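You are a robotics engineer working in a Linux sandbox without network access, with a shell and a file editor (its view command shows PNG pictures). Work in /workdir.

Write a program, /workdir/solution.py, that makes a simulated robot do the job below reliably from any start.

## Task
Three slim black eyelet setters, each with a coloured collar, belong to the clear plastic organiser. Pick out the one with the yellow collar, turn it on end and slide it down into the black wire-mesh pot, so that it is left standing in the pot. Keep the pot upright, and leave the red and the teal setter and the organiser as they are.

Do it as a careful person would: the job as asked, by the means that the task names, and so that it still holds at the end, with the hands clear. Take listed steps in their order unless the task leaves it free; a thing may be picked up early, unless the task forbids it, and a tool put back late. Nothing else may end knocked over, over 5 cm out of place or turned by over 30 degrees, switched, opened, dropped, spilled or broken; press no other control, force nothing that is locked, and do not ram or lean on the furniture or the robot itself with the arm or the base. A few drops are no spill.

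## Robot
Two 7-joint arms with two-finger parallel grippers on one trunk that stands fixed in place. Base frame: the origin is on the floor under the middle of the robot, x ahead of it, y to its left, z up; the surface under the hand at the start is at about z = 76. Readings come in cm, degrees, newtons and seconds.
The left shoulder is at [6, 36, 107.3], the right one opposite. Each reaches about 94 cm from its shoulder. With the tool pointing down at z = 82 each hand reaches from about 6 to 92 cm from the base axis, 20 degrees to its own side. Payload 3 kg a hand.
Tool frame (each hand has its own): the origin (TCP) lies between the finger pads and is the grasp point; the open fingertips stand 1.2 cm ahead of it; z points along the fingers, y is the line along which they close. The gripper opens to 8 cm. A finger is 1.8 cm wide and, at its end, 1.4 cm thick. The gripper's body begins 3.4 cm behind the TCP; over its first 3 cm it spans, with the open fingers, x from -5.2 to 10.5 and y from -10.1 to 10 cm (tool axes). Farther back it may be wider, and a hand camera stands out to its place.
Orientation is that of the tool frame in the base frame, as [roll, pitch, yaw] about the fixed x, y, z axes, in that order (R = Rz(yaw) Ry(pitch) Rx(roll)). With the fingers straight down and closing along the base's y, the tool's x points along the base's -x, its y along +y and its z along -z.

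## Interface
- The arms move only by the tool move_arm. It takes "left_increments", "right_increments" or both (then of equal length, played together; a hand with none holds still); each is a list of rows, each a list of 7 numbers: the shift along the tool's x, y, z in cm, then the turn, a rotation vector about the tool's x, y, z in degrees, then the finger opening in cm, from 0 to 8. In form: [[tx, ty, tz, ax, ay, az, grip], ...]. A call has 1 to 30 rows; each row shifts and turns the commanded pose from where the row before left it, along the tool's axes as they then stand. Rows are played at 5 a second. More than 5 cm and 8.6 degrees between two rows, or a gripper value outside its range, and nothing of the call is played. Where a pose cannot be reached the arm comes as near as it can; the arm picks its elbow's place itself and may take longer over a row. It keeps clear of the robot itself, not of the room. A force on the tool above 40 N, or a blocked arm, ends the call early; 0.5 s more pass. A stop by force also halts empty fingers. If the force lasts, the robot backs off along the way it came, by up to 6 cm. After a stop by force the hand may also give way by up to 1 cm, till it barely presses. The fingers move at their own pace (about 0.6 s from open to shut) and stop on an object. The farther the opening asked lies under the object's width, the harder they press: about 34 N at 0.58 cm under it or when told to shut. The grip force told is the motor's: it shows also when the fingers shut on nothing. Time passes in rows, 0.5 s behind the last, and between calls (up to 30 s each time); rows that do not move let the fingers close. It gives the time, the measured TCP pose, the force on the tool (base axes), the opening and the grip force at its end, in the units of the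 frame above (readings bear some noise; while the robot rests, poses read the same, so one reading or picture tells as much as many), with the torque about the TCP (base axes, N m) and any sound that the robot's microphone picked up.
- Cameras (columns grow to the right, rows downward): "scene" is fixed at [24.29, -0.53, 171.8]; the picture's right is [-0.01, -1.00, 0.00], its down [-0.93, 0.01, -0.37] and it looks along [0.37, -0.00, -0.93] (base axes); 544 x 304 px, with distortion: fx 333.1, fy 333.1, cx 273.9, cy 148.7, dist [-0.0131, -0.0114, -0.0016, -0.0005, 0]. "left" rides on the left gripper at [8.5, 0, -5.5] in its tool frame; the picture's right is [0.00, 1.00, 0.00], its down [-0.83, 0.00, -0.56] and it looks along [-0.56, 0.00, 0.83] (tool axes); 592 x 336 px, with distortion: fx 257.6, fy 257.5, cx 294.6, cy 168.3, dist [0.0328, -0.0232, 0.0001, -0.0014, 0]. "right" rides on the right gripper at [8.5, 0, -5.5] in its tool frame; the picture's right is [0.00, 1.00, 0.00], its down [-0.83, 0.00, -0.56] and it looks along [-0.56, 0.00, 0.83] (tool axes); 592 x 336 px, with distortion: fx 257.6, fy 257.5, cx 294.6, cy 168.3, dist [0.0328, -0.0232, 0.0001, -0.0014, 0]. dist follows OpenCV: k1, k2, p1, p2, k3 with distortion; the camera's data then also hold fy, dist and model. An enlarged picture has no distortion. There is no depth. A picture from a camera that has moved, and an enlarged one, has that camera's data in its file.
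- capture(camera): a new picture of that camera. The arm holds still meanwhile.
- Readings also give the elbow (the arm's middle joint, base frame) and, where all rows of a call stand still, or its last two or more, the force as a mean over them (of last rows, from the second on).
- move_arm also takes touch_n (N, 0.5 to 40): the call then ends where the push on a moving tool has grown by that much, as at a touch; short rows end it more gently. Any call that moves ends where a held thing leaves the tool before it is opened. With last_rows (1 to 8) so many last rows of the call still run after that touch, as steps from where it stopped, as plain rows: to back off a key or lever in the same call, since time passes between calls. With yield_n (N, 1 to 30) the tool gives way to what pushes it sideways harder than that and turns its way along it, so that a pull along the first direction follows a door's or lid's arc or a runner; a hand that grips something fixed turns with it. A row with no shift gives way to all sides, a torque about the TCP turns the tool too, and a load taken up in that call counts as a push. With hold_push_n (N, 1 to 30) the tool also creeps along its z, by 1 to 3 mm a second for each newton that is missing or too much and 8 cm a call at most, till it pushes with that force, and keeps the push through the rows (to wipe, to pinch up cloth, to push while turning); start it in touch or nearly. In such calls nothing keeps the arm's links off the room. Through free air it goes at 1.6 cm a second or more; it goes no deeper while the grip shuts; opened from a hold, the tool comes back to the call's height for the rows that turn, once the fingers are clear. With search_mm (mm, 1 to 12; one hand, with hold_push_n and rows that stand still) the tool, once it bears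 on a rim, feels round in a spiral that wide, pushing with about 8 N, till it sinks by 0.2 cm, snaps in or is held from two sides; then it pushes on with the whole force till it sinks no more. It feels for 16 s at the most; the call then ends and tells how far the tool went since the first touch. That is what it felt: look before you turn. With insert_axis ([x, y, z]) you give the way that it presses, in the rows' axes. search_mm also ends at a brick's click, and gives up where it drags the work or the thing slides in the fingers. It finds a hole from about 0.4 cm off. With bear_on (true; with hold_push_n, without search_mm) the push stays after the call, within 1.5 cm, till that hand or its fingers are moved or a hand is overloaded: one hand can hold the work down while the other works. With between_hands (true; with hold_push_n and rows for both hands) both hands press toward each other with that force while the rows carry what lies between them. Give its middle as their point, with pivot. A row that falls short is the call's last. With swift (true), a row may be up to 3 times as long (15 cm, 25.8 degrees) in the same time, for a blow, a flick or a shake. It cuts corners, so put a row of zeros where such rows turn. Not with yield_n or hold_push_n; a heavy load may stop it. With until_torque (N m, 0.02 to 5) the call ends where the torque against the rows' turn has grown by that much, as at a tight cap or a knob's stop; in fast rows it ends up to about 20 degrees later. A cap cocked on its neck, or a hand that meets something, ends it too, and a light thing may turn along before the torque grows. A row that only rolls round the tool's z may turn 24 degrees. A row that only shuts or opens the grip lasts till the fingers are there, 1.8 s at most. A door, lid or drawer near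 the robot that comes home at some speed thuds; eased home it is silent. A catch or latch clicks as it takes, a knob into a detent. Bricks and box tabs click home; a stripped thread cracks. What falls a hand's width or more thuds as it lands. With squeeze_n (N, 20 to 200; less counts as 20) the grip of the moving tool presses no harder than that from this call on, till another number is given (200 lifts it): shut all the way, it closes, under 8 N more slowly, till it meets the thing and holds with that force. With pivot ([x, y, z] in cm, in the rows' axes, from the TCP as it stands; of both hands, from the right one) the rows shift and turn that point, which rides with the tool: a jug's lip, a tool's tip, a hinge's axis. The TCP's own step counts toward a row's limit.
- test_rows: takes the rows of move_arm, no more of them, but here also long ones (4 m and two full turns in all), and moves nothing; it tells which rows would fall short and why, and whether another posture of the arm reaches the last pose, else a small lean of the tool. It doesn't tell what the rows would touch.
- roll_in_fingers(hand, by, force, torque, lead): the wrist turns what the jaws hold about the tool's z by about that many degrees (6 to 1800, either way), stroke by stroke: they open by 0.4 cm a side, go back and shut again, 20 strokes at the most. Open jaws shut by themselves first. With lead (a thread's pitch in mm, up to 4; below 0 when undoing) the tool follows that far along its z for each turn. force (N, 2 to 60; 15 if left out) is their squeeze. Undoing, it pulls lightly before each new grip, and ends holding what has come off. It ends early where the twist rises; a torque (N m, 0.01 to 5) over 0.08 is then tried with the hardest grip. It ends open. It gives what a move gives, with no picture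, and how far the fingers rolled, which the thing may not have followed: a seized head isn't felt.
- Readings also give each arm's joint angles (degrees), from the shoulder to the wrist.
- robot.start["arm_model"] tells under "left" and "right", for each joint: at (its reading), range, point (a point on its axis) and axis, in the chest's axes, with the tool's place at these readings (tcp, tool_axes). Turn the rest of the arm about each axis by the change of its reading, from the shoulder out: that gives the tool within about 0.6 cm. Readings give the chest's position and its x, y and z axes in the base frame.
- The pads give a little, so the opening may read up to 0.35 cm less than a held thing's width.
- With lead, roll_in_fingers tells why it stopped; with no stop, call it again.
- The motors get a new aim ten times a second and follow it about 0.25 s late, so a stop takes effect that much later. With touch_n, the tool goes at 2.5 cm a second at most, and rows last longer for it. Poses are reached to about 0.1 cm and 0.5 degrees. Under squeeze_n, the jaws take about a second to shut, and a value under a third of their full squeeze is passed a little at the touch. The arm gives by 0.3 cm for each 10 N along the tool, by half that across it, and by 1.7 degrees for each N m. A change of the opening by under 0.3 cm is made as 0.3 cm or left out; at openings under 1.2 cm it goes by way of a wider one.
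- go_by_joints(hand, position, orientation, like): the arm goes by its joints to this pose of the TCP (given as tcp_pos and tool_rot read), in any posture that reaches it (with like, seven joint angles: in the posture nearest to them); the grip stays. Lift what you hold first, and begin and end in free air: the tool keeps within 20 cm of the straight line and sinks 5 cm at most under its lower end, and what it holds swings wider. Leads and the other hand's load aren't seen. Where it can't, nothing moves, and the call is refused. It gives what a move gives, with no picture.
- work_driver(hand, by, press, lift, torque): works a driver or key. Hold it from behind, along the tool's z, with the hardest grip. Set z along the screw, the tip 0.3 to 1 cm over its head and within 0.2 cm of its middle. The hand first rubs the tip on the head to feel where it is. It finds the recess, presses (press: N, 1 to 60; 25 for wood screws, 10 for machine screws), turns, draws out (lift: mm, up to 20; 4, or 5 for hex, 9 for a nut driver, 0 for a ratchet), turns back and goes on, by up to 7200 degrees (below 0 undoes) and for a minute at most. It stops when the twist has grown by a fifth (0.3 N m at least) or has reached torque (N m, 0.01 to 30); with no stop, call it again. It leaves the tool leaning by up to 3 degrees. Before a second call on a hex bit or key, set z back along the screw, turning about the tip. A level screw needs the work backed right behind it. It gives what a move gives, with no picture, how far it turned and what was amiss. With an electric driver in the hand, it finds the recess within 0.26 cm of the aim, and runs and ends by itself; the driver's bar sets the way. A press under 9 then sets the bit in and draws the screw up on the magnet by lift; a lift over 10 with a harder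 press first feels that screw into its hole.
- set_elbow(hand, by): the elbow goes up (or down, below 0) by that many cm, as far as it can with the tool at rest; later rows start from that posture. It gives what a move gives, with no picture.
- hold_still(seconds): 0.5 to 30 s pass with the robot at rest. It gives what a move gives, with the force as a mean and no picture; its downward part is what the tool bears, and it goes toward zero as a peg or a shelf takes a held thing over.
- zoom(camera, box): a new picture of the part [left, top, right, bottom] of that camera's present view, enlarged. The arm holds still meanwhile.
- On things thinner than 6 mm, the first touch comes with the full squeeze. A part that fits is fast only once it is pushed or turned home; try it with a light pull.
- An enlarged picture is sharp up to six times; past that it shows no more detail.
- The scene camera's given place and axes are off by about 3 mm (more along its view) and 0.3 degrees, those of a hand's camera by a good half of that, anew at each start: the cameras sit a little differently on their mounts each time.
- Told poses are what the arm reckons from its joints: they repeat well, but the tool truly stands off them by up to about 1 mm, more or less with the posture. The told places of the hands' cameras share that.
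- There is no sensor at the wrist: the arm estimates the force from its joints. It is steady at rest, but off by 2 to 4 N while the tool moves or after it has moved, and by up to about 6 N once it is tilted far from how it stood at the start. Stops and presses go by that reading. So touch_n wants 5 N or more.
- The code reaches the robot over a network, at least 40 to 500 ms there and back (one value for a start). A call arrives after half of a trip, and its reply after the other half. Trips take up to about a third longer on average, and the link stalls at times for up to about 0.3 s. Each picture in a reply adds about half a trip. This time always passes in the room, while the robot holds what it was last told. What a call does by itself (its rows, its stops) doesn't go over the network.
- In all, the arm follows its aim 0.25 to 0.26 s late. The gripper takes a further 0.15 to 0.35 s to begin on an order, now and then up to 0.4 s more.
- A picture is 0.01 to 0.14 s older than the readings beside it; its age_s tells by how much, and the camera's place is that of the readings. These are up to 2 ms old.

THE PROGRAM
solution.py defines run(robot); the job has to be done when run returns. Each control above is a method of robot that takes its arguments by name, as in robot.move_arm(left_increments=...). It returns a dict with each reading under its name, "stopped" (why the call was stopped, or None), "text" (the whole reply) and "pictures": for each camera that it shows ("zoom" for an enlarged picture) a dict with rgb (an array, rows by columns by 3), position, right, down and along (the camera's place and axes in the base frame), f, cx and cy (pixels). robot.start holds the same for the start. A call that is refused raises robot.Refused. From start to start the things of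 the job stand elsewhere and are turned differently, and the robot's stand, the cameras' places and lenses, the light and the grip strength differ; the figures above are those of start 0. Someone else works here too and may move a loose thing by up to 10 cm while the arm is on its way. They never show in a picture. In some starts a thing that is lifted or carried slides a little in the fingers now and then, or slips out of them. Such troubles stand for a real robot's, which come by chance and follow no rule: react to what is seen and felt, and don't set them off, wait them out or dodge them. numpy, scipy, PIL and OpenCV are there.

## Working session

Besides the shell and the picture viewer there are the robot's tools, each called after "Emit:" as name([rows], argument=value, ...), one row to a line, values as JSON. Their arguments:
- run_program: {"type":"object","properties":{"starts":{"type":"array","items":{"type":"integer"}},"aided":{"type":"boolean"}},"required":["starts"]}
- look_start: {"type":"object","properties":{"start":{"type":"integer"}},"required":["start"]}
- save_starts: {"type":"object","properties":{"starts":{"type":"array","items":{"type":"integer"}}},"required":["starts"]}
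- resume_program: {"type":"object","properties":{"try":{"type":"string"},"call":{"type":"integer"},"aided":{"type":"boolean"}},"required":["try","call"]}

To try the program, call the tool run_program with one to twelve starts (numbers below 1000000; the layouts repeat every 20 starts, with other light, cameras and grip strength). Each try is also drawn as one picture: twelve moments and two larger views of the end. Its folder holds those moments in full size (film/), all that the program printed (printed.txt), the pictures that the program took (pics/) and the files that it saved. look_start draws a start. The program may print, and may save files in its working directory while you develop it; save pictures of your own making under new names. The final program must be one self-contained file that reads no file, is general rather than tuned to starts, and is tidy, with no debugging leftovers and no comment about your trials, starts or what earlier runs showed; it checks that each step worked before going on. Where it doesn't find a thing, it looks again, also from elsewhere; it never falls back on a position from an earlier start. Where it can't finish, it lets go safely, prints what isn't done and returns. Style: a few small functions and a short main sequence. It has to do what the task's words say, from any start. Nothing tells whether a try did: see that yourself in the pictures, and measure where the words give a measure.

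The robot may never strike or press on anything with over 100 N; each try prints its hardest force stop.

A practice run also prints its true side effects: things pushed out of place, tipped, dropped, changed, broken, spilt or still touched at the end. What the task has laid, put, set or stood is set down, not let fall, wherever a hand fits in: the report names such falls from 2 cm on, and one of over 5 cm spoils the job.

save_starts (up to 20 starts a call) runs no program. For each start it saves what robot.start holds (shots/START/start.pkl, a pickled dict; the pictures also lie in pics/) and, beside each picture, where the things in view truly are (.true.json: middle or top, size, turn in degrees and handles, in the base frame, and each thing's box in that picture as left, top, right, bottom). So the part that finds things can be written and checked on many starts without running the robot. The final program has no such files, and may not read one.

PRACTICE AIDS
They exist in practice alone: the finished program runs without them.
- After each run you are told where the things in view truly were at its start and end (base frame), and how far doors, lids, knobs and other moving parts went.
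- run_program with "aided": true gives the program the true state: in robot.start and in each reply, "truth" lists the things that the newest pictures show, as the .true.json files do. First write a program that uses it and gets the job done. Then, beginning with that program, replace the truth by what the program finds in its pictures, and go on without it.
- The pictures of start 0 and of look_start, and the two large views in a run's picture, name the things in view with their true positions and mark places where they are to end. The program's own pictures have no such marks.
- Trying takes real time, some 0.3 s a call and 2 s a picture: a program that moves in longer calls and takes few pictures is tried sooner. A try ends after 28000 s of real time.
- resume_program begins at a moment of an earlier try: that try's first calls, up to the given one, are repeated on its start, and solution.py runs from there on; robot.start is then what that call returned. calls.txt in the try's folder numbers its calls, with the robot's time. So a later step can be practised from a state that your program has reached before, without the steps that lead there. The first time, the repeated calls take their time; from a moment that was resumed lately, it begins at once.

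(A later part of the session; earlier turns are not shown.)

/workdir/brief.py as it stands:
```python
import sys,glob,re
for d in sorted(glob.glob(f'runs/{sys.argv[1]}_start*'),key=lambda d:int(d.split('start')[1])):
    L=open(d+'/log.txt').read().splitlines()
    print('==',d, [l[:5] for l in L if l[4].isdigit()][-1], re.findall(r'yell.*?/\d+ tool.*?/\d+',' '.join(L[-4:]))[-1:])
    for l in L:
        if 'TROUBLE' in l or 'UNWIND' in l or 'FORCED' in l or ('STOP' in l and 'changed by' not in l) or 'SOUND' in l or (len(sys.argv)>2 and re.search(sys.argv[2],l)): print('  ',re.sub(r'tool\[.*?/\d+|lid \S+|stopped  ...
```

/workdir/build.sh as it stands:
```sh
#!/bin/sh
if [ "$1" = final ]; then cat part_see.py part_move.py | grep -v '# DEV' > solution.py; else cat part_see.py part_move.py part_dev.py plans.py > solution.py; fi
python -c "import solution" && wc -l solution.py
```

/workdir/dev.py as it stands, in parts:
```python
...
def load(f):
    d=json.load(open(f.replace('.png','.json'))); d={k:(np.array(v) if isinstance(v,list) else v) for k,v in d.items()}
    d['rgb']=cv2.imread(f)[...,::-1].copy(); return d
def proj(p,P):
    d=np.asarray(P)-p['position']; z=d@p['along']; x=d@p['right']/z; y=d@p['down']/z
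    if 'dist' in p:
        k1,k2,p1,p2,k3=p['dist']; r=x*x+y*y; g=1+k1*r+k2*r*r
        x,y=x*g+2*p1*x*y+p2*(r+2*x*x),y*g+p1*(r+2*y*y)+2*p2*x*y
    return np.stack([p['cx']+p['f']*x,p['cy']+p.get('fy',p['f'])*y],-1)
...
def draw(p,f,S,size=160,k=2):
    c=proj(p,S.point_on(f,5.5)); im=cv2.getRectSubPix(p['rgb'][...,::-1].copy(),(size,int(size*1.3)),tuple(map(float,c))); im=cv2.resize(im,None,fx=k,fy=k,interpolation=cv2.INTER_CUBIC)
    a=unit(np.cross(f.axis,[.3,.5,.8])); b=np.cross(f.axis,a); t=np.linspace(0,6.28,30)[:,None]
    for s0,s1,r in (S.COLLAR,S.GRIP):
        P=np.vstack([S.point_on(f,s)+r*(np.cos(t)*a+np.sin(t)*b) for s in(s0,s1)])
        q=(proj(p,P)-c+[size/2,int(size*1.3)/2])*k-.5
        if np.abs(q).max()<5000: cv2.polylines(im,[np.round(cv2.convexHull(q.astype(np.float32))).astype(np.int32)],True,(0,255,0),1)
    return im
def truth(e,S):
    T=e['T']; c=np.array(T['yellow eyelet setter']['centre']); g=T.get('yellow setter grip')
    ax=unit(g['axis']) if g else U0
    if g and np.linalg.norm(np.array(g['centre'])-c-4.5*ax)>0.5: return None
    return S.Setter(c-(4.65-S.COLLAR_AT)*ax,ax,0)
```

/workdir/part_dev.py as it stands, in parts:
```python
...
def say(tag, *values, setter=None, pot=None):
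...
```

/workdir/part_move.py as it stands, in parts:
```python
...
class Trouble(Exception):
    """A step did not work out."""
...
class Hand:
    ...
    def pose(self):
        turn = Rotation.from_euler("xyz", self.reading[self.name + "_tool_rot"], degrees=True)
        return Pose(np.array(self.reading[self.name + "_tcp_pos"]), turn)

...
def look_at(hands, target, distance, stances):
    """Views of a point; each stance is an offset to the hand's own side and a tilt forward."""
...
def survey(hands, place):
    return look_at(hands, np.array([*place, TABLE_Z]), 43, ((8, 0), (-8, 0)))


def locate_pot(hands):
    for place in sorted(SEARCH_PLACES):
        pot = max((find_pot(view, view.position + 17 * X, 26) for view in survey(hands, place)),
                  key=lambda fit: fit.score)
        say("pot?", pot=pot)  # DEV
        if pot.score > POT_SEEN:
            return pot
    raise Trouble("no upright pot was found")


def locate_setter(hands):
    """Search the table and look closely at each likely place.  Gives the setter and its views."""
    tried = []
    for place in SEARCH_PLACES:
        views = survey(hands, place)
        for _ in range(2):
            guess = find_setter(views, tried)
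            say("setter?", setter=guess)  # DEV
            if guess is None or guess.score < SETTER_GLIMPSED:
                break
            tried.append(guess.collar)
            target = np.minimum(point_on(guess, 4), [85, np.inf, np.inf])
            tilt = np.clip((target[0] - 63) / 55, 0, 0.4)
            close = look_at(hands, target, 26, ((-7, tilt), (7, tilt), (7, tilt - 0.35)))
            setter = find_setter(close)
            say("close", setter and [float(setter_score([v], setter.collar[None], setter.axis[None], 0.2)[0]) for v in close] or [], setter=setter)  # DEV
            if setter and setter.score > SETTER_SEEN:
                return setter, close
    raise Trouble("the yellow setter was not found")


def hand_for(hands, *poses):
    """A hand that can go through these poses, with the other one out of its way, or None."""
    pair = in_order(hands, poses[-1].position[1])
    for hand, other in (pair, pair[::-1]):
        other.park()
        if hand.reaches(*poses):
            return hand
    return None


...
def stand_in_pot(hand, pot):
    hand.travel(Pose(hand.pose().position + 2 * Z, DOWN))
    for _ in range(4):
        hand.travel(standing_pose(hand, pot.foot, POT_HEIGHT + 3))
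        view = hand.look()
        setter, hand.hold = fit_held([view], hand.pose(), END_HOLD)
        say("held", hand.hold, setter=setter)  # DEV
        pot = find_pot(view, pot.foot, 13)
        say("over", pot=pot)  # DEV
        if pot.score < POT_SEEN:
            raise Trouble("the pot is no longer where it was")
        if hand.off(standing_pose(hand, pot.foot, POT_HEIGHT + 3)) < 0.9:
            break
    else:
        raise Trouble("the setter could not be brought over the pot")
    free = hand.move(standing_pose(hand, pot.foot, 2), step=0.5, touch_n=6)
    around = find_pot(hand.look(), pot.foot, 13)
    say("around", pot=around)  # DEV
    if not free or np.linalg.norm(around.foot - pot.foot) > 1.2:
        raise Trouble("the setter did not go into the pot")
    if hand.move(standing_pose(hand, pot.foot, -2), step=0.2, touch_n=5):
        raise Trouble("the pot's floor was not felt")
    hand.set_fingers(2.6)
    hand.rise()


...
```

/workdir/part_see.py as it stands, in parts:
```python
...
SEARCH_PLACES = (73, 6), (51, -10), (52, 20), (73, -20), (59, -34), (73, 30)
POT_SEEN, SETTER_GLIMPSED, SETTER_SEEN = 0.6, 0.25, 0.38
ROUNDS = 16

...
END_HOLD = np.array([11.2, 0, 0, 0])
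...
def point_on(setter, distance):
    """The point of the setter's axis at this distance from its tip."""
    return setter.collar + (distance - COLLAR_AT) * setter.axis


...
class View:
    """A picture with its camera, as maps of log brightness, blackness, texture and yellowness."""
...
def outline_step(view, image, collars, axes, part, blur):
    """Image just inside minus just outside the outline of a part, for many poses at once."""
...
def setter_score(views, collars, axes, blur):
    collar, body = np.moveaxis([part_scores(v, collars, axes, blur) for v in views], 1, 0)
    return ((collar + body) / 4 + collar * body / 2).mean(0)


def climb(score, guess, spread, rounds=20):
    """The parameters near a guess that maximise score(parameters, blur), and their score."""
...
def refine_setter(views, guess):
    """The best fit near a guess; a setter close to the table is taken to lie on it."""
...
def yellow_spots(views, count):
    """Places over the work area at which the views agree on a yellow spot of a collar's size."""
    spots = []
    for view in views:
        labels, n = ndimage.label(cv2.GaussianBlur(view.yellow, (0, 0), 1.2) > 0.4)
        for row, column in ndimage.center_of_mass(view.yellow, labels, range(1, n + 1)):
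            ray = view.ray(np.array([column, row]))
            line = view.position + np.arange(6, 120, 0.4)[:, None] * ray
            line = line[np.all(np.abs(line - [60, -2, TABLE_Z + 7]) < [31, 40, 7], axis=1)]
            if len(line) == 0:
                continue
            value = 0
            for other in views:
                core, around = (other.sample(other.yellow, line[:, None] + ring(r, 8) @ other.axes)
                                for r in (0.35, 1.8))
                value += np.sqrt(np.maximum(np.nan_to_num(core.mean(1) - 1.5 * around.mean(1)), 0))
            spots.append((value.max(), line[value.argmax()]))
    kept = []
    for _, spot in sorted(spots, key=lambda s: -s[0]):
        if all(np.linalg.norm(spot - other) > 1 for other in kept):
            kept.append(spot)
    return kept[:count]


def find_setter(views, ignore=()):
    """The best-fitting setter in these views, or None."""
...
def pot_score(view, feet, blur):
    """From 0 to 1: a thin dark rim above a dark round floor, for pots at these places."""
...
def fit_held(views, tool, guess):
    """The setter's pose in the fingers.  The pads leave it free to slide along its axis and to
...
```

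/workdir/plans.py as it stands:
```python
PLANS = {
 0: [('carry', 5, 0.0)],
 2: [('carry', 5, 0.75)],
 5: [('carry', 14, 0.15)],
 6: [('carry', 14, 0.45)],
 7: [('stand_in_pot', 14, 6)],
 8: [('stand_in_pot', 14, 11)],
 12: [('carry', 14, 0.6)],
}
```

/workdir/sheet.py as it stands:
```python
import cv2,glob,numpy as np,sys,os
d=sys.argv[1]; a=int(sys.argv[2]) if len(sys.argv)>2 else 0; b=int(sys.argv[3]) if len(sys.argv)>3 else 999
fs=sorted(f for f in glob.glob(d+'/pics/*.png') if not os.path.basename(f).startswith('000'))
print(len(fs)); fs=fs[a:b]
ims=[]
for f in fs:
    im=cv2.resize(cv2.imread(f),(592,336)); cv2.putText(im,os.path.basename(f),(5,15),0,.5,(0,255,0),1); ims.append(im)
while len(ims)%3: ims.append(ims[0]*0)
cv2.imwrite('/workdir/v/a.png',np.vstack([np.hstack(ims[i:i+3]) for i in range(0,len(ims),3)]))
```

View /workdir/v/a.png

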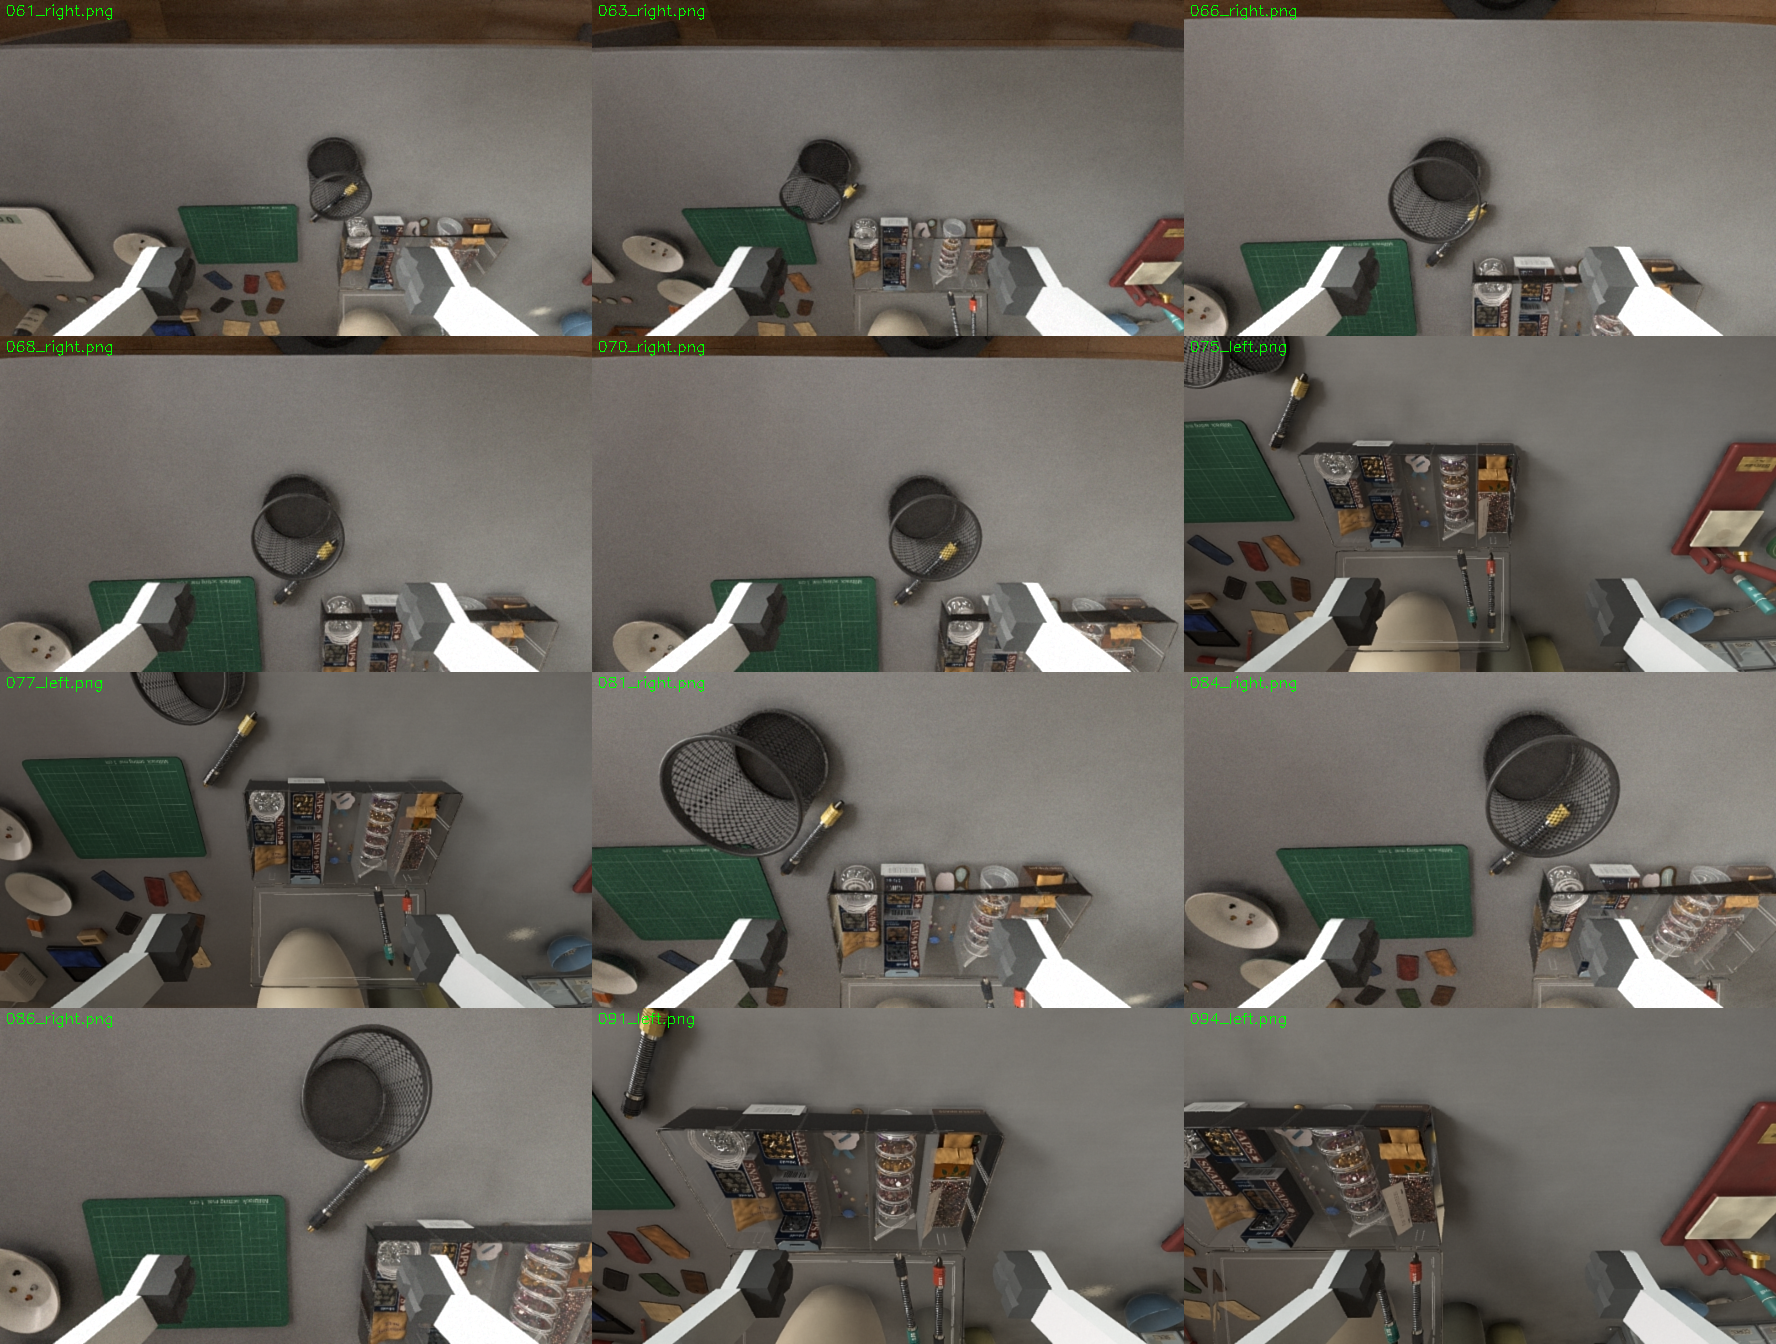

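```bash
cd /workdir && ls -d runs/*/log.pkl | wc -l; ls runs/*/log.pkl | cut -d/ -f2 | tr '\n' ' '; cat > t9.py <<'E'
import pickle,sys,numpy as np,dev,solution as S
for run,idx in (('012_start7',range(19,26)),('012_start5',range(33,38))):
    L=pickle.load(open(f'runs/{run}/log.pkl','rb'))
    for i in idx:
        e=L[i]; p=e['pics'][e['cam']]; v=S.View(p); t=dev.truth(e,S)
        if t is None: print(i,'no truth'); continue
        f=S.refine_setter([v],t); c,a=f.collar[None],f.axis[None]; b=.2
        collar=S.outline_step(v,v.yellow,c,a,S.COLLAR,b).mean()
        sp,gr=(np.tanh(-S.outline_step(v,v.light,c,a,part,b)/.4).mean() for part in (S.SPRING,S.GRIP))
        bl=S.outline_step(v,v.black,c,a,S.GRIP,b).mean(); co=S.outline_step(v,v.texture,c,a,S.SPRING,b+.3).mean()
        px=dev.proj(p,f.collar).round().astype(int); 
        ok=0<=px[0]<592 and 0<=px[1]<336
        print(run,i,e['cam'],np.round([f.score,collar,sp,gr,bl,co],2),p['rgb'][px[1]-1:px[1]+2,px[0]-1:px[0]+2].mean((0,1)).round() if ok else '',np.round(np.exp(np.percentile(v.light,[1,10,50,90]))-5))
E
python t9.py
```

```text
52
004_start1 004_start2 004_start3 004_start4 004_start5 004_start6 004_start7 004_start8 005_start10 005_start11 005_start9 006_start10 006_start12 006_start13 006_start14 006_start15 006_start16 006_start17 006_start18 006_start19 006_start9 007_start0 007_start1 007_start10 007_start2 007_start3 007_start4 007_start5 007_start9 008_start0 008_start1 008_start14 008_start2 008_start5 008_start6 009_start0 009_start11 009_start12 009_start2 009_start5 009_start6 009_start7 009_start8 011_start0 012_start0 012_start12 012_start14 012_start2 012_start5 012_start6 012_start7 012_start8 012_start7 19 left [0.5  0.74 0.66 0.53 0.39 0.42] [107.  83.  41.] [ 21.  43.  89. 116.]
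012_start7 20 left [0.35 0.52 0.26 0.44 0.33 0.48] [175. 153.  94.] [ 19.  38.  81. 108.]
012_start7 21 right [ 0.41  0.71 -0.4   0.5   0.33  0.56] [216. 191. 128.] [ 27.  49. 116. 135.]
012_start7 22 right [0.38 0.83 0.1  0.29 0.24 0.24] [179. 154.  87.] [ 31.  51. 109. 138.]
012_start7 23 right [ 0.34  0.56 -0.39  0.51  0.35  0.52] [123. 108.  69.] [ 35.  50. 107. 132.]
012_start7 24 left [0.54 0.67 0.78 0.6  0.36 0.63] [118.  92.  45.] [ 22.  43.  93. 119.]
012_start7 25 left [0. 0. 0. 0. 0. 0.]  [ 21.  46.  95. 115.]
012_start5 33 right [0.56 0.66 0.11 0.83 0.67 0.65] [146. 129.  73.] [ 28.  51.  95. 150.]
012_start5 34 left [0.78 0.91 0.36 0.88 0.73 0.74] [142. 127.  72.] [ 19.  44.  82. 117.]
012_start5 35 left [0.72 0.96 0.61 0.55 0.47 0.71] [155. 139.  79.] [ 25.  51.  86. 112.]
012_start5 36 left [0.66 0.95 0.33 0.56 0.45 0.62] [140. 125.  70.] [ 19.  51.  82. 113.]
012_start5 37 left [0.58 0.95 0.11 0.41 0.29 0.63] [108.  93.  47.] [  7.  21.  81. 102.]
```

```bash
cd /workdir && cat > t10.py <<'E'
import pickle,sys,numpy as np,dev,cv2,solution as S
rows=[]
for run,idx in (('012_start7',range(19,25)),('012_start5',range(32,38))):
    L=pickle.load(open(f'runs/{run}/log.pkl','rb')); ims=[]
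    for i in idx:
        e=L[i]; p=e['pics'][e['cam']]; v=S.View(p); t=dev.truth(e,S); f=S.refine_setter([v],t)
        ims.append(dev.draw(p,f,S,size=100,k=3))
    rows.append(np.hstack(ims))
cv2.imwrite('v/a.png',np.vstack(rows))
E
python t10.py
```

```text
(no output)
```

View /workdir/v/a.png

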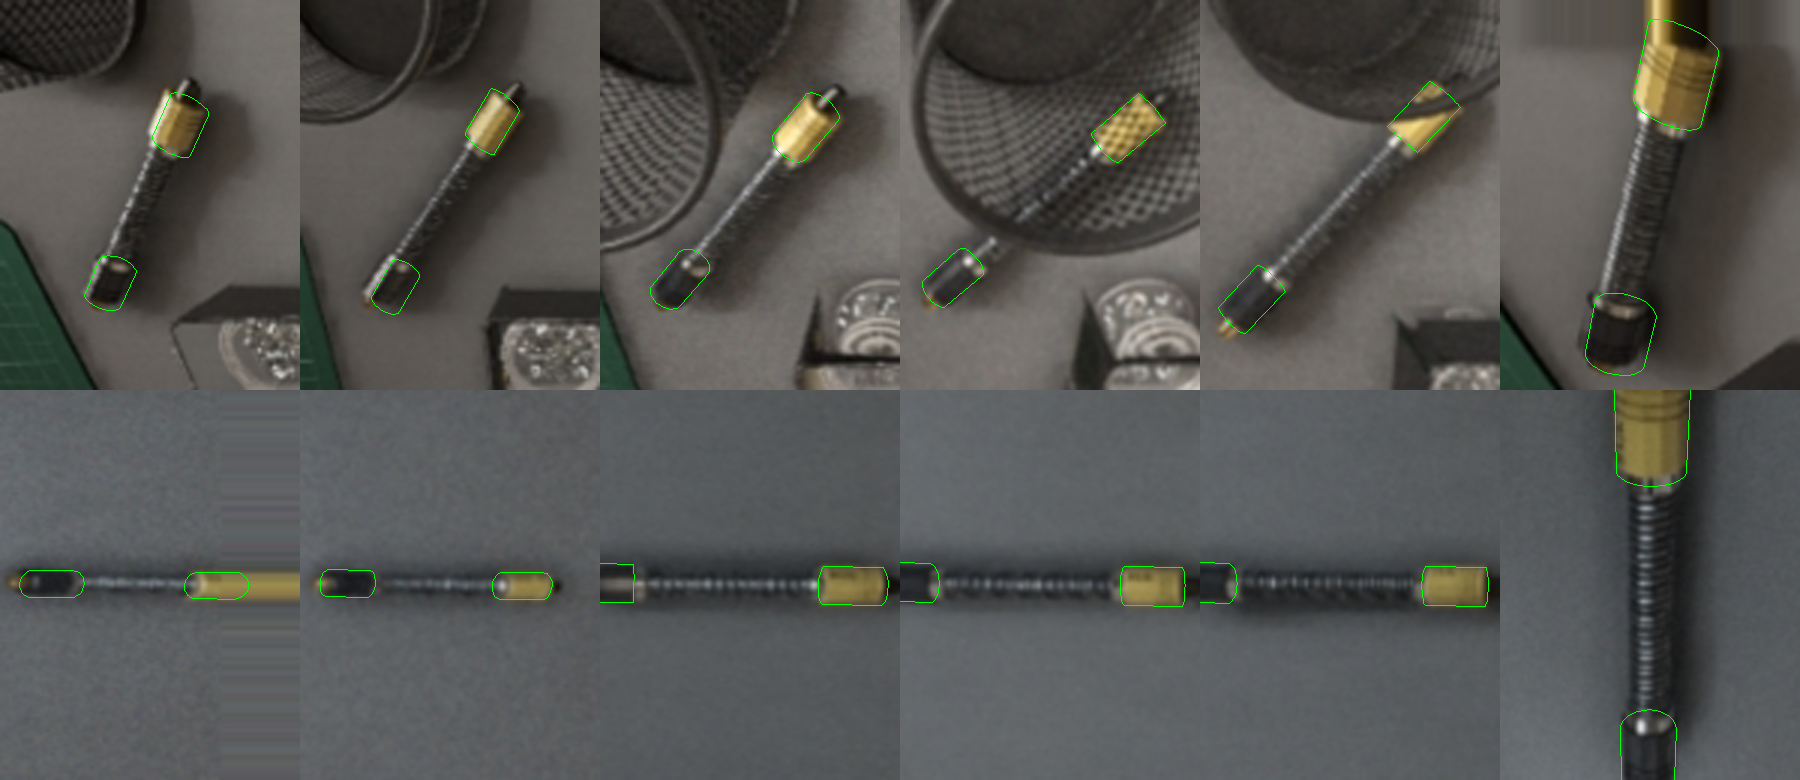

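```bash
cd /workdir && cut -c1-170 runs/012_start5/log.txt | sed -E 's/tool\[[^]]*\] [-0-9]+\/[0-9]+//; s/org .*//' | grep -v ' move ' | sed -n '89,112p'; python sheet.py runs/012_start5 45 51
```

```text
288.4 l look [36.3, 28.0, 106.1] w 8.0 yell[40.7, 23.4, 76.7] 57.0/90 tool[52.8, -1.1, 80.9] 13.0/0
290.8 l look [36.4, 12.0, 106.2] w 8.0 yell[40.7, 23.4, 76.7] 57.0/90 tool[52.8, -1.1, 80.9] 13.0/0 
      setter?  mid [40.6, 23.3, 76.7] ax [0.84, -0.55, 0.0] score 0.38 ERR ax 0.00 lat 0.17
294.4 l look [34.0, 16.6, 95.0] w 8.0 yell[40.7, 23.4, 76.7] 57.0/90 tool[52.8, -1.1, 80.9] 13.0/0 
297.0 l look [34.0, 30.6, 95.0] w 8.0 yell[40.7, 23.4, 76.7] 57.0/90 tool[52.8, -1.1, 80.9] 13.0/0 
299.1 l look [39.9, 30.5, 95.0] w 8.0 yell[40.7, 23.4, 76.7] 57.0/90 tool[52.8, -1.1, 80.9] 13.0/0 
      close [0.35, 0.29, 0.3] mid [40.7, 23.6, 76.7] ax [0.87, -0.48, 0.0] score 0.31 ERR ax -0.08 lat 0.13
      setter?  mid [73.1, -12.6, 88.8] ax [0.71, -0.57, -0.42] score 0.16 ERR ax 38.23 lat 32.12
307.5 r look [57.4, -27.9, 106.3] w 7.97 yell[40.7, 23.4, 76.7] 57.0/90 tool[52.8, -1.1, 80.9] 13.0/0
309.9 r look [57.5, -12.0, 106.2] w 7.97 yell[40.7, 23.4, 76.7] 57.0/90 tool[52.8, -1.1, 80.9] 13.0/0
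      setter?  mid [92.1, -31.8, 79.7] ax [0.74, -0.29, -0.6] score 0.19 ERR ax 52.39 lat 54.29
314.9 r look [43.4, -42.1, 106.0] w 7.97 yell[40.7, 23.4, 76.7] 57.0/90 tool[52.8, -1.1, 80.9] 13.0/0
317.5 r look [43.4, -26.0, 106.2] w 7.97 yell[40.7, 23.4, 76.7] 57.0/90 tool[52.8, -1.1, 80.9] 13.0/0
      setter?  mid [92.4, -38.4, 81.2] ax [0.17, -0.99, 0.03] score 0.20 ERR ax 69.66 lat 40.76
323.8 l look [57.4, 38.1, 106.2] w 8.0 yell[40.7, 23.4, 76.7] 57.0/90 tool[52.8, -1.1, 80.9] 13.0/0
326.4 l look [57.4, 22.0, 106.2] w 8.0 yell[40.7, 23.4, 76.7] 57.0/90 tool[52.8, -1.1, 80.9] 13.0/0 
      setter?  mid [91.9, 25.0, 85.7] ax [0.8, -0.27, -0.53] score 0.19 ERR ax 35.89 lat 37.71
      TROUBLE the yellow setter was not found
333.8 r look [35.6, -18.0, 106.2] w 7.97 yell[40.7, 23.4, 76.7] 57.0/90 tool[52.8, -1.1, 80.9] 13.0/0
336.3 r look [35.3, -2.0, 106.2] w 7.97 yell[40.7, 23.4, 76.7] 57.0/90 tool[52.8, -1.1, 80.9] 13.0/0
      pot?  pot [52.7, -1.4] score 0.93 ERR 0.28
343.9 l look [49.7, -5.5, 99.0] w 8.0 yell[40.7, 23.4, 76.7] 57.0/90 tool[52.8, -1.1, 80.9] 13.0/0 
345.9 l look [50.0, -1.3, 98.9] w 8.0 yell[40.7, 23.4, 76.7] 57.0/90 tool[52.8, -1.1, 80.9] 13.0/0 
347.7 l look [50.0, 2.7, 98.9] w 8.0 yell[40.7, 23.4, 76.7] 57.0/90 tool[52.8, -1.1, 80.9] 13.0/0 
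98
```

View /workdir/v/a.png

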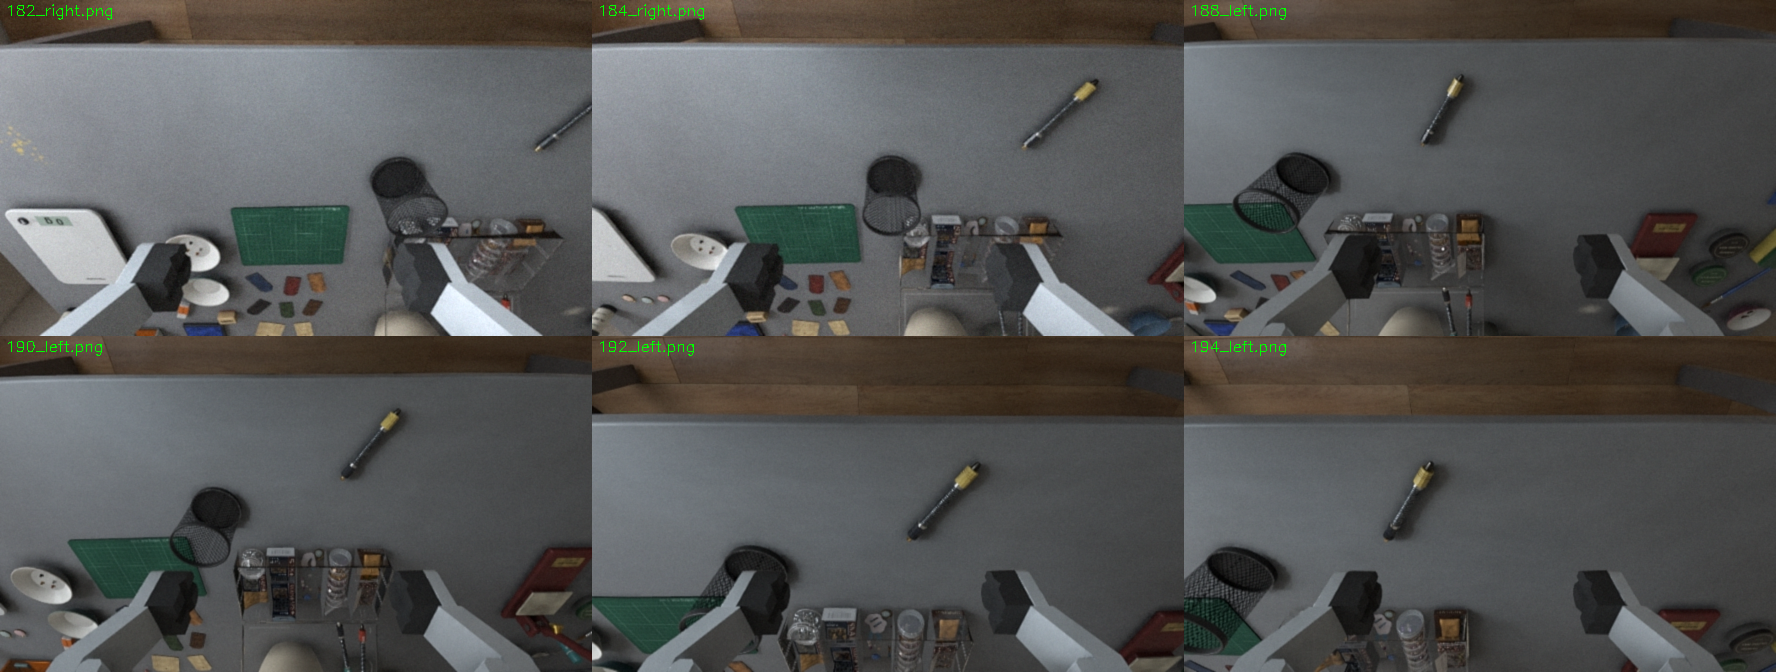

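```bash
cd /workdir && cat > t11.py <<'E'
import pickle,sys,numpy as np,dev,cv2,solution as S
L=pickle.load(open(f'runs/012_start5/log.pkl','rb'))
idx=[i for i,e in enumerate(L) if abs(e['pose'][0][0]-34)<.3 or abs(e['pose'][0][0]-39.9)<.05][:4]
print(idx); idx=idx[-3:] if len(idx)>3 and idx[0]<40 else idx[:3]
V=[S.View(L[i]['pics'][L[i]['cam']]) for i in idx]; t=dev.truth(L[idx[0]],S); print(t)
def parts(v,f,b=.2):
    c,a=f.collar[None],f.axis[None]
    collar=S.outline_step(v,v.yellow,c,a,S.COLLAR,b).mean()
    sp,gr=(np.tanh(-S.outline_step(v,v.light,c,a,part,b)/.4).mean() for part in (S.SPRING,S.GRIP))
    bl=S.outline_step(v,v.black,c,a,S.GRIP,b).mean(); co=S.outline_step(v,v.texture,c,a,S.SPRING,b+.3).mean()
    return np.round([collar,sp,gr,bl,co],2)
rows=[]
for f in (t,S.refine_setter(V,t),S.find_setter(V)):
    print(f,S.setter_score(V,f.collar[None],f.axis[None],.2)); 
    for v in V: print(parts(v,f))
    rows.append(np.hstack([dev.draw(L[i]['pics'][L[i]['cam']],f,S,size=100,k=3) for i in idx]))
cv2.imwrite('v/a.png',np.hstack(rows[:2]))
E
python t11.py
```

```text
[50, 51, 52, 68]
Setter(collar=array([38.31946491, 24.93034398, 76.7       ]), axis=array([ 0.84117848, -0.54075759,  0.        ]), score=0)
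Setter(collar=array([38.31946491, 24.93034398, 76.7       ]), axis=array([ 0.84117848, -0.54075759,  0.        ]), score=0) [0.28350404]
[ 0.67 -0.26  0.19  0.13  0.46]
[ 0.74 -0.47  0.35  0.15  0.52]
[ 0.49 -0.43 -0.2   0.03  0.48]
Setter(collar=array([38.21533207, 24.92338933, 76.69      ]), axis=array([ 0.87493689, -0.48423697,  0.        ]), score=0.31395915150642395) [0.31395915]
[0.76 0.45 0.36 0.19 0.11]
[0.65 0.29 0.21 0.09 0.26]
[0.51 0.4  0.46 0.27 0.25]
Setter(collar=array([38.21546326, 24.92343031, 76.69      ]), axis=array([ 0.87493095, -0.4842477 ,  0.        ]), score=0.31394901871681213) [0.31394902]
[0.76 0.45 0.36 0.19 0.11]
[0.65 0.29 0.21 0.09 0.26]
[0.51 0.4  0.46 0.27 0.25]
```

View /workdir/v/a.png

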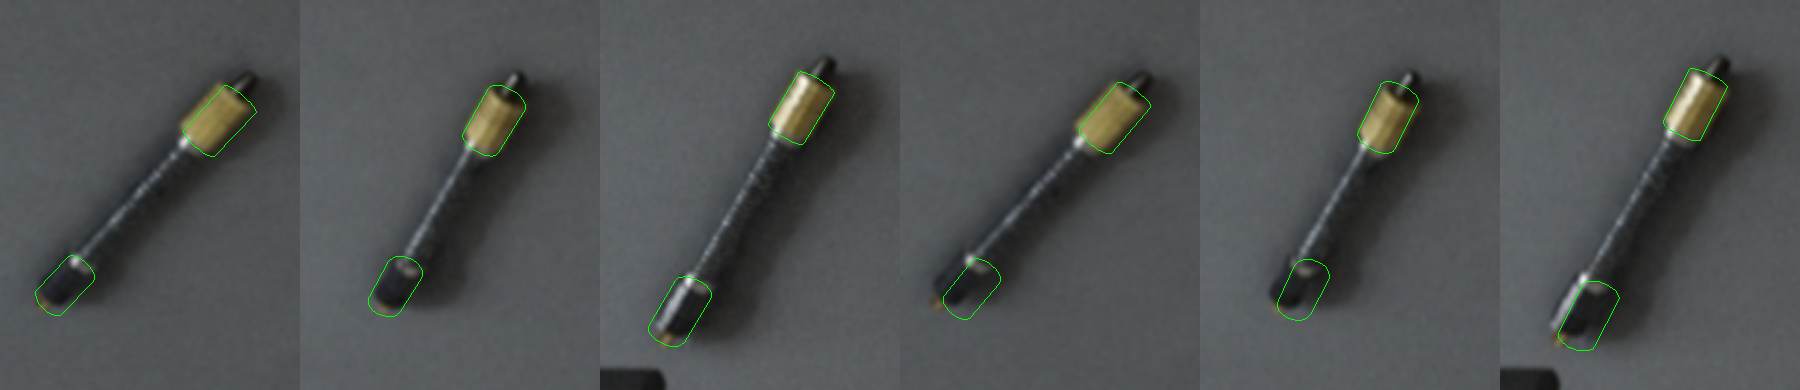

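```bash
cd /workdir && grep -H ' close ' runs/0{09,11,12}*/log.txt | sed -E 's/runs\/([0-9]+)_start([0-9]+).*close (.*) mid (\[[^]]*\]).*score ([0-9.]+) ERR ax ([-0-9.]+) lat ([0-9.]+)/\5 \1-\2 \3 \4 \6 \7/' | sort | uniq | head -60
```

```text
0.16 012-7 [0.04, 0.25, 0.19] [66.4, 17.4, 77.0] 2.80 28.79
0.17 012-7 [0.05, 0.29, 0.17] [66.8, 18.1, 80.1] 2.77 29.81
0.18 012-8 [0.05, 0.19, 0.3] [68.2, 17.7, 79.6] 2.61 36.95
0.19 012-7 [0.04, 0.23, 0.3] [67.8, 18.0, 80.3] 5.25 29.71
0.19 012-7 [0.06, 0.2, 0.32] [68.0, 18.0, 80.3] 6.48 29.55
0.19 012-7 [0.43, 0.02, 0.13] [67.6, 16.8, 79.4] -11.61 26.41
0.19 012-8 [0.06, 0.16, 0.34] [68.3, 17.7, 79.7] -3.94 22.84
0.21 012-7 [0.03, 0.36, 0.25] [67.2, 18.0, 79.7] 2.40 29.79
0.22 012-0 [0.32, 0.13, 0.2] [69.0, 10.1, 76.7] 0.30 0.66
0.29 012-0 [0.33, 0.24, 0.29] [69.0, 10.3, 77.3] 0.19 0.53
0.30 012-0 [0.45, 0.22, 0.24] [69.2, 10.4, 76.7] 0.27 0.45
0.30 012-0 [0.47, 0.2, 0.23] [69.1, 10.4, 76.7] 0.22 0.46
0.31 012-0 [0.45, 0.22, 0.25] [69.2, 10.4, 76.7] 0.28 0.45
0.31 012-0 [0.47, 0.19, 0.25] [69.1, 10.4, 76.7] 0.23 0.43
0.31 012-0 [0.49, 0.21, 0.24] [69.1, 10.4, 76.7] 0.25 0.44
0.31 012-5 [0.35, 0.29, 0.3] [40.7, 23.6, 76.7] -0.08 0.13
0.32 012-5 [0.33, 0.31, 0.32] [40.7, 23.6, 76.7] -0.11 0.15
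0.32 012-5 [0.35, 0.3, 0.31] [40.7, 23.6, 76.7] -0.11 0.14
0.34 012-7 [0.28, 0.38, 0.35] [57.2, -10.0, 76.7] 0.01 0.02
0.35 012-7 [0.32, 0.39, 0.34] [57.3, -10.0, 76.7] 0.06 0.02
0.35 012-7 [0.33, 0.37, 0.35] [57.2, -10.0, 76.7] 0.04 0.02
0.35 012-7 [0.37, 0.38, 0.31] [57.2, -10.1, 76.7] 0.07 0.04
0.37 012-7 [0.36, 0.4, 0.35] [57.2, -10.0, 76.7] 0.04 0.01
0.38 012-5 [0.38, 0.39, 0.38] [73.3, 13.5, 80.1] 0.73 1.76
0.45 012-6 [0.3, 0.54, 0.5] [59.6, 15.4, 81.1] 0.13 0.16
0.45 012-8 [0.17, 0.53, 0.65] [49.5, -14.1, 76.7] 0.02 0.06
0.46 012-6 [0.37, 0.52, 0.48] [59.8, 15.4, 81.0] 0.12 0.21
0.56 012-14 [0.57, 0.61, 0.5] [86.7, 1.0, 83.9] 0.07 0.27
0.59 012-0 [0.66, 0.68, 0.42] [81.6, 5.9, 83.8] -0.03 0.39
0.59 012-5 [0.65, 0.69, 0.43] [81.7, 11.2, 83.6] -0.02 0.43
0.63 009-5  [81.8, 11.2, 83.5] -0.02 0.52
0.63 012-2 [0.7, 0.71, 0.49] [81.4, 6.0, 83.8] -0.21 0.22
0.63 012-7 [0.72, 0.71, 0.46] [81.4, 1.3, 84.0] -0.03 0.10
0.64 012-12 [0.72, 0.69, 0.51] [76.6, 5.9, 84.0] 0.08 0.27
0.67 009-0  [81.6, 5.9, 83.8] -0.03 0.39
0.69 009-11  [76.8, 1.0, 83.6] 0.02 0.55
0.69 012-6 [0.78, 0.76, 0.53] [76.1, 6.5, 84.1] -0.21 0.24
0.70 012-14 [0.77, 0.69, 0.65] [48.3, -3.5, 76.7] 0.18 0.03
0.70 012-6 [0.59, 0.79, 0.71] [41.8, 21.8, 76.7] 0.09 0.22
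0.70 012-6 [0.74, 0.73, 0.64] [76.1, 6.1, 84.2] -0.18 0.41
0.70 012-8 [0.74, 0.77, 0.6] [81.5, 1.1, 84.0] -0.01 0.08
0.71 009-2  [81.7, 6.0, 83.5] -0.13 0.53
0.71 009-7  [81.4, 1.3, 84.1] -0.05 0.13
0.72 012-5 [0.78, 0.72, 0.65] [46.0, 24.4, 76.7] 0.03 0.14
0.72 012-8 [0.67, 0.76, 0.74] [46.1, 11.5, 76.7] 0.21 0.01
0.73 012-2 [0.78, 0.75, 0.65] [76.9, 8.4, 81.6] 0.12 0.37
0.74 009-12  [76.6, 5.9, 84.0] 0.06 0.30
0.75 009-8  [81.4, 1.1, 84.0] -0.04 0.08
0.76 009-6  [76.1, 6.2, 84.2] -0.21 0.43
0.79 012-12 [0.79, 0.79, 0.79] [51.7, 12.5, 76.7] 0.28 0.08
```

```bash
cd /workdir && grep -hE 'pot\?|verify|over |around' runs/0{07,08,09,11,12}*/log.txt | sed -E 's/^ *([a-z?]+) .*score ([0-9.]+) ERR ([0-9.]+)/\1 \2 \3/' | awk '{k=$1; if($3<1){n[k]++; if(!(k in m)||$2<m[k])m[k]=$2; if($3>e[k])e[k]=$3} else print "BAD",$0} END{for(k in n)print k,n[k],"min",m[k],"maxerr",e[k]}'; python brief.py 012 | cut -c1-150 | head -60
```

```text
verify 118 min 0.52 maxerr 0.48
around 13 min 0.63 maxerr 0.42
over 14 min 0.71 maxerr 0.45
pot? 128 min 0.66 maxerr 0.70
== runs/012_start0 453.2 ['yellow setter was not found 453.2 l move [40.0, 40.1, 105.9] err 0.16 0.6 w 8.01 yell[69.0, 10.8, 77.0] -110.0/89 tool[51.1
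   50.4 l FORCED [77.1, 6.0, 89.6] w 0.0 yell[69.0, 10.8, 77.0] -110.0/89  org [70.0, 10.0]-90.0
   TROUBLE forced drop
   TROUBLE the yellow setter was not found
   TROUBLE the yellow setter was not found
   TROUBLE the yellow setter was not found
   TROUBLE the yellow setter was not found
   TROUBLE the yellow setter was not found
== runs/012_start2 145.8 ['yell[44.5, -3.0, 81.0] -122.0/12 tool[42.5, -3.0, 80.9] 17.0/0']
   46.3 l FORCED [75.5, 6.1, 89.4] w 0.0 yell[77.2, 8.6, 81.8] -169.0/87  org [70.0, 10.0]-90.0
   TROUBLE forced drop
== runs/012_start5 506.6 ['yellow setter was not found 506.6 l move [40.1, 40.0, 106.0] err 0.09 0.3 w 8.0 yell[40.7, 23.4, 76.7] 57.0/90 tool[52.8, -
   60.7 l FORCED [65.8, 15.4, 91.4] w 0.0 yell[72.5, 12.9, 81.7] -179.0/88  org [70.0, 15.0]-90.0
   TROUBLE forced drop
   TROUBLE the setter is no longer where it was
   TROUBLE the yellow setter was not found
   TROUBLE the yellow setter was not found
   TROUBLE the yellow setter was not found
== runs/012_start6 368.3 ['yell[51.7, -3.3, 81.0] -180.0/13 tool[49.9, -3.5, 80.9] 158.0/0']
   51.3 l move [76.1, 6.2, 89.9] err 0.04 0.0 w 0.0 yell[76.4, 6.5, 84.0] -108.0/57  org [65.0, 10.0]-90.0 STOP row 3 (left hand): the held thi
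   TROUBLE the setter slipped out of the fingers
   111.1 l FORCED [51.4, 16.6, 93.8] w 0.0 yell[59.8, 15.4, 81.0] 116.0/77  org [65.0, 10.0]-90.0
   TROUBLE forced drop
   167.6 l move [57.9, 14.2, 87.1] err 5.82 48.1 w 0.0 yell[60.0, 15.3, 80.9] 127.0/77  org [64.9, 10.1]-91.0 STOP row 1 (left hand): the held 
   TROUBLE the setter slipped out of the fingers
== runs/012_start7 544.6 ['yellow setter was not found 544.6 l move [39.9, 40.0, 106.0] err 0.08 0.4 w 8.01 yell[57.2, -10.0, 76.7] 50.0/90 tool[49.5,
   69.4 r FORCED [50.9, -12.0, 100.3] w 0.0 yell[57.2, -10.0, 76.7] 50.0/90  org [70.0, 5.0]-90.0
   TROUBLE forced drop
   TROUBLE the yellow setter was not found
   TROUBLE the yellow setter was not found
   TROUBLE the yellow setter was not found
   TROUBLE the yellow setter was not found
   TROUBLE the yellow setter was not found
== runs/012_start8 255.7 ['yell[44.9, -13.5, 81.0] -90.0/13 tool[43.1, -13.8, 80.9] 76.0/0']
   65.8 r FORCED [44.9, -10.5, 100.6] w 0.0 yell[49.5, -14.1, 76.7] 137.0/90  org [70.0, 5.0]-90.0
   TROUBLE forced drop
== runs/012_start12 140.3 ['yell[40.7, -9.9, 81.0] -135.0/13 tool[38.9, -10.2, 80.9] -95.0/0']
   46.4 l FORCED [45.6, 13.9, 95.0] w 0.0 yell[51.6, 12.8, 76.7] 176.0/90  org [65.1, 10.0]-90.0
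   TROUBLE forced drop
== runs/012_start14 194.4 ['yell[50.5, -20.3, 81.0] -88.0/14 tool[48.7, -20.6, 80.9] 165.0/0']
   74.6 r move [50.2, 0.5, 101.5] err 0.27 6.7 w 0.0 yell[48.3, -3.3, 76.7] 103.0/90  org [75.0, 5.0]-90.0 STOP row 6 (right hand): the held th
   TROUBLE the setter slipped out of the fingers
```

```bash
cd /workdir && cat > t12.py <<'E'
import pickle,glob,sys,numpy as np,solution as S
from multiprocessing import Pool
def job(f):
    out=[]
    L=pickle.load(open(f,'rb'))
    for e in L[1:40:2]:
        if e['cam'] not in e['pics'] or 'tool pot' not in e['T']: continue
        v=S.View(e['pics'][e['cam']]); t=np.array(e['T']['tool pot']['centre'])
        if v.position[2]<100: continue
        mid=v.position+17*S.X; st=np.arange(-26,26,.5)
        g=np.stack(np.meshgrid(mid[0]+st,mid[1]+st),-1)
        sc=lambda p,b:S.pot_score(v,np.column_stack([p,np.full(len(p),76.)]),b)
        val=np.array([sc(r,.4) for r in g]).ravel(); g=g.reshape(-1,2)
        d=np.linalg.norm(g-t[:2],axis=1); val[d<5]=0
        p,s=S.climb(sc,g[val.argmax()],[.3,.3],rounds=6)
        out.append((round(s,2),f.split('/')[1],e['n'],np.round(p,1).tolist(),round(float(np.linalg.norm(p-t[:2])),1)))
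    return out
R=sum(Pool(8).map(job,sorted(glob.glob('runs/0[01][6-92]*/log.pkl'))),[])
R.sort(reverse=True); print(len(R)); [print(r) for r in R[:8]]; print(np.percentile([r[0] for r in R],[50,90,99]))
E
nproc; time python t12.py
```

```text
2
395
(0.51, '012_start12', 59, [59.5, 2.3], 24.1)
(0.5, '012_start6', 57, [59.2, 2.4], 11.0)
(0.47, '008_start6', 48, [60.1, 4.9], 13.2)
(0.47, '008_start14', 81, [63.6, -36.0], 21.5)
(0.46, '012_start0', 67, [68.8, 6.3], 20.9)
(0.45, '012_start6', 14, [60.1, 4.8], 13.2)
(0.44, '008_start6', 118, [59.3, 4.6], 12.4)
(0.44, '008_start6', 112, [69.9, -38.8], 40.5)
[0.3    0.38   0.4606]
real	1m51.625s
user	3m36.776s
sys	0m2.814s
```

```bash
cd /workdir && python - <<'E'
s=open('part_see.py').read()
s=s.replace("POT_SEEN, SETTER_GLIMPSED, SETTER_SEEN = 0.6, 0.25, 0.38\n","POT_LIKELY, POT_SURE = 0.42, 0.56\nSETTER_GLIMPSED, SETTER_LIKELY, SETTER_SURE = 0.2, 0.26, 0.38\n")
s=s.replace("""        labels, n = ndimage.label(cv2.GaussianBlur(view.yellow, (0, 0), 1.2) > 0.4)
        for row, column in ndimage.center_of_mass(view.yellow, labels, range(1, n + 1)):""","""        yellow = cv2.GaussianBlur(view.yellow, (0, 0), 1.2)
        labels, n = ndimage.label(yellow > 0.4)
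        for row, column in ndimage.center_of_mass(yellow, labels, range(1, n + 1)):""")
open('part_see.py','w').write(s)
s=open('part_move.py').read()
a=s.index('def locate_setter'); b=s.index('def hand_for')
s=s[:a]+'''def sightings(hands):
    """Search the table and look closely at each likely place; yields setters with their views."""
    tried = []
    for place in SEARCH_PLACES:
        views = survey(hands, place)
        for _ in range(2):
            guess = find_setter(views, tried)
            say("setter?", setter=guess)  # DEV
            if guess is None or guess.score < SETTER_GLIMPSED:
                break
            tried.append(guess.collar)
            target = np.minimum(point_on(guess, 4), [85, np.inf, np.inf])
            tilt = np.clip((target[0] - 63) / 55, 0, 0.4)
            close = look_at(hands, target, 26, ((-7, tilt), (7, tilt), (7, tilt - 0.35)))
            setter = find_setter(close)
            say("close", setter and [float(setter_score([v], setter.collar[None], setter.axis[None], 0.2)[0]) for v in close] or [], setter=setter)  # DEV
            if setter and setter.score > SETTER_LIKELY:
                yield setter, close


def locate_setter(hands):
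    """The first sure sighting, or else the best one."""
    likely = []
    for setter, views in sightings(hands):
        if setter.score > SETTER_SURE:
            return setter, views
        likely.append((setter, views))
    if not likely:
        raise Trouble("the yellow setter was not found")
    return max(likely, key=lambda sighting: sighting[0].score)


'''+s[b:]
s=s.replace("""        if pot.score > POT_SEEN:
            return pot""","""        if pot.score > POT_SURE:
            return pot""")
s=s.replace("POT_SEEN","POT_LIKELY")
s=s.replace("""        setter, hand.hold = fit_held([view], hand.pose(), END_HOLD)
        say("held", hand.hold, setter=setter)  # DEV""","""        _, hand.hold = fit_held([view], hand.pose(), END_HOLD)
        say("held", hand.hold, setter=_)  # DEV""")
open('part_move.py','w').write(s)
E
cp plans.py plans_a.py; printf "PLANS = {\n 5: [('carry', 14, 0.15)],\n 7: [('stand_in_pot', 14, 6)],\n}\n" > plans.py; ./build.sh
```

```text
717 solution.py
```

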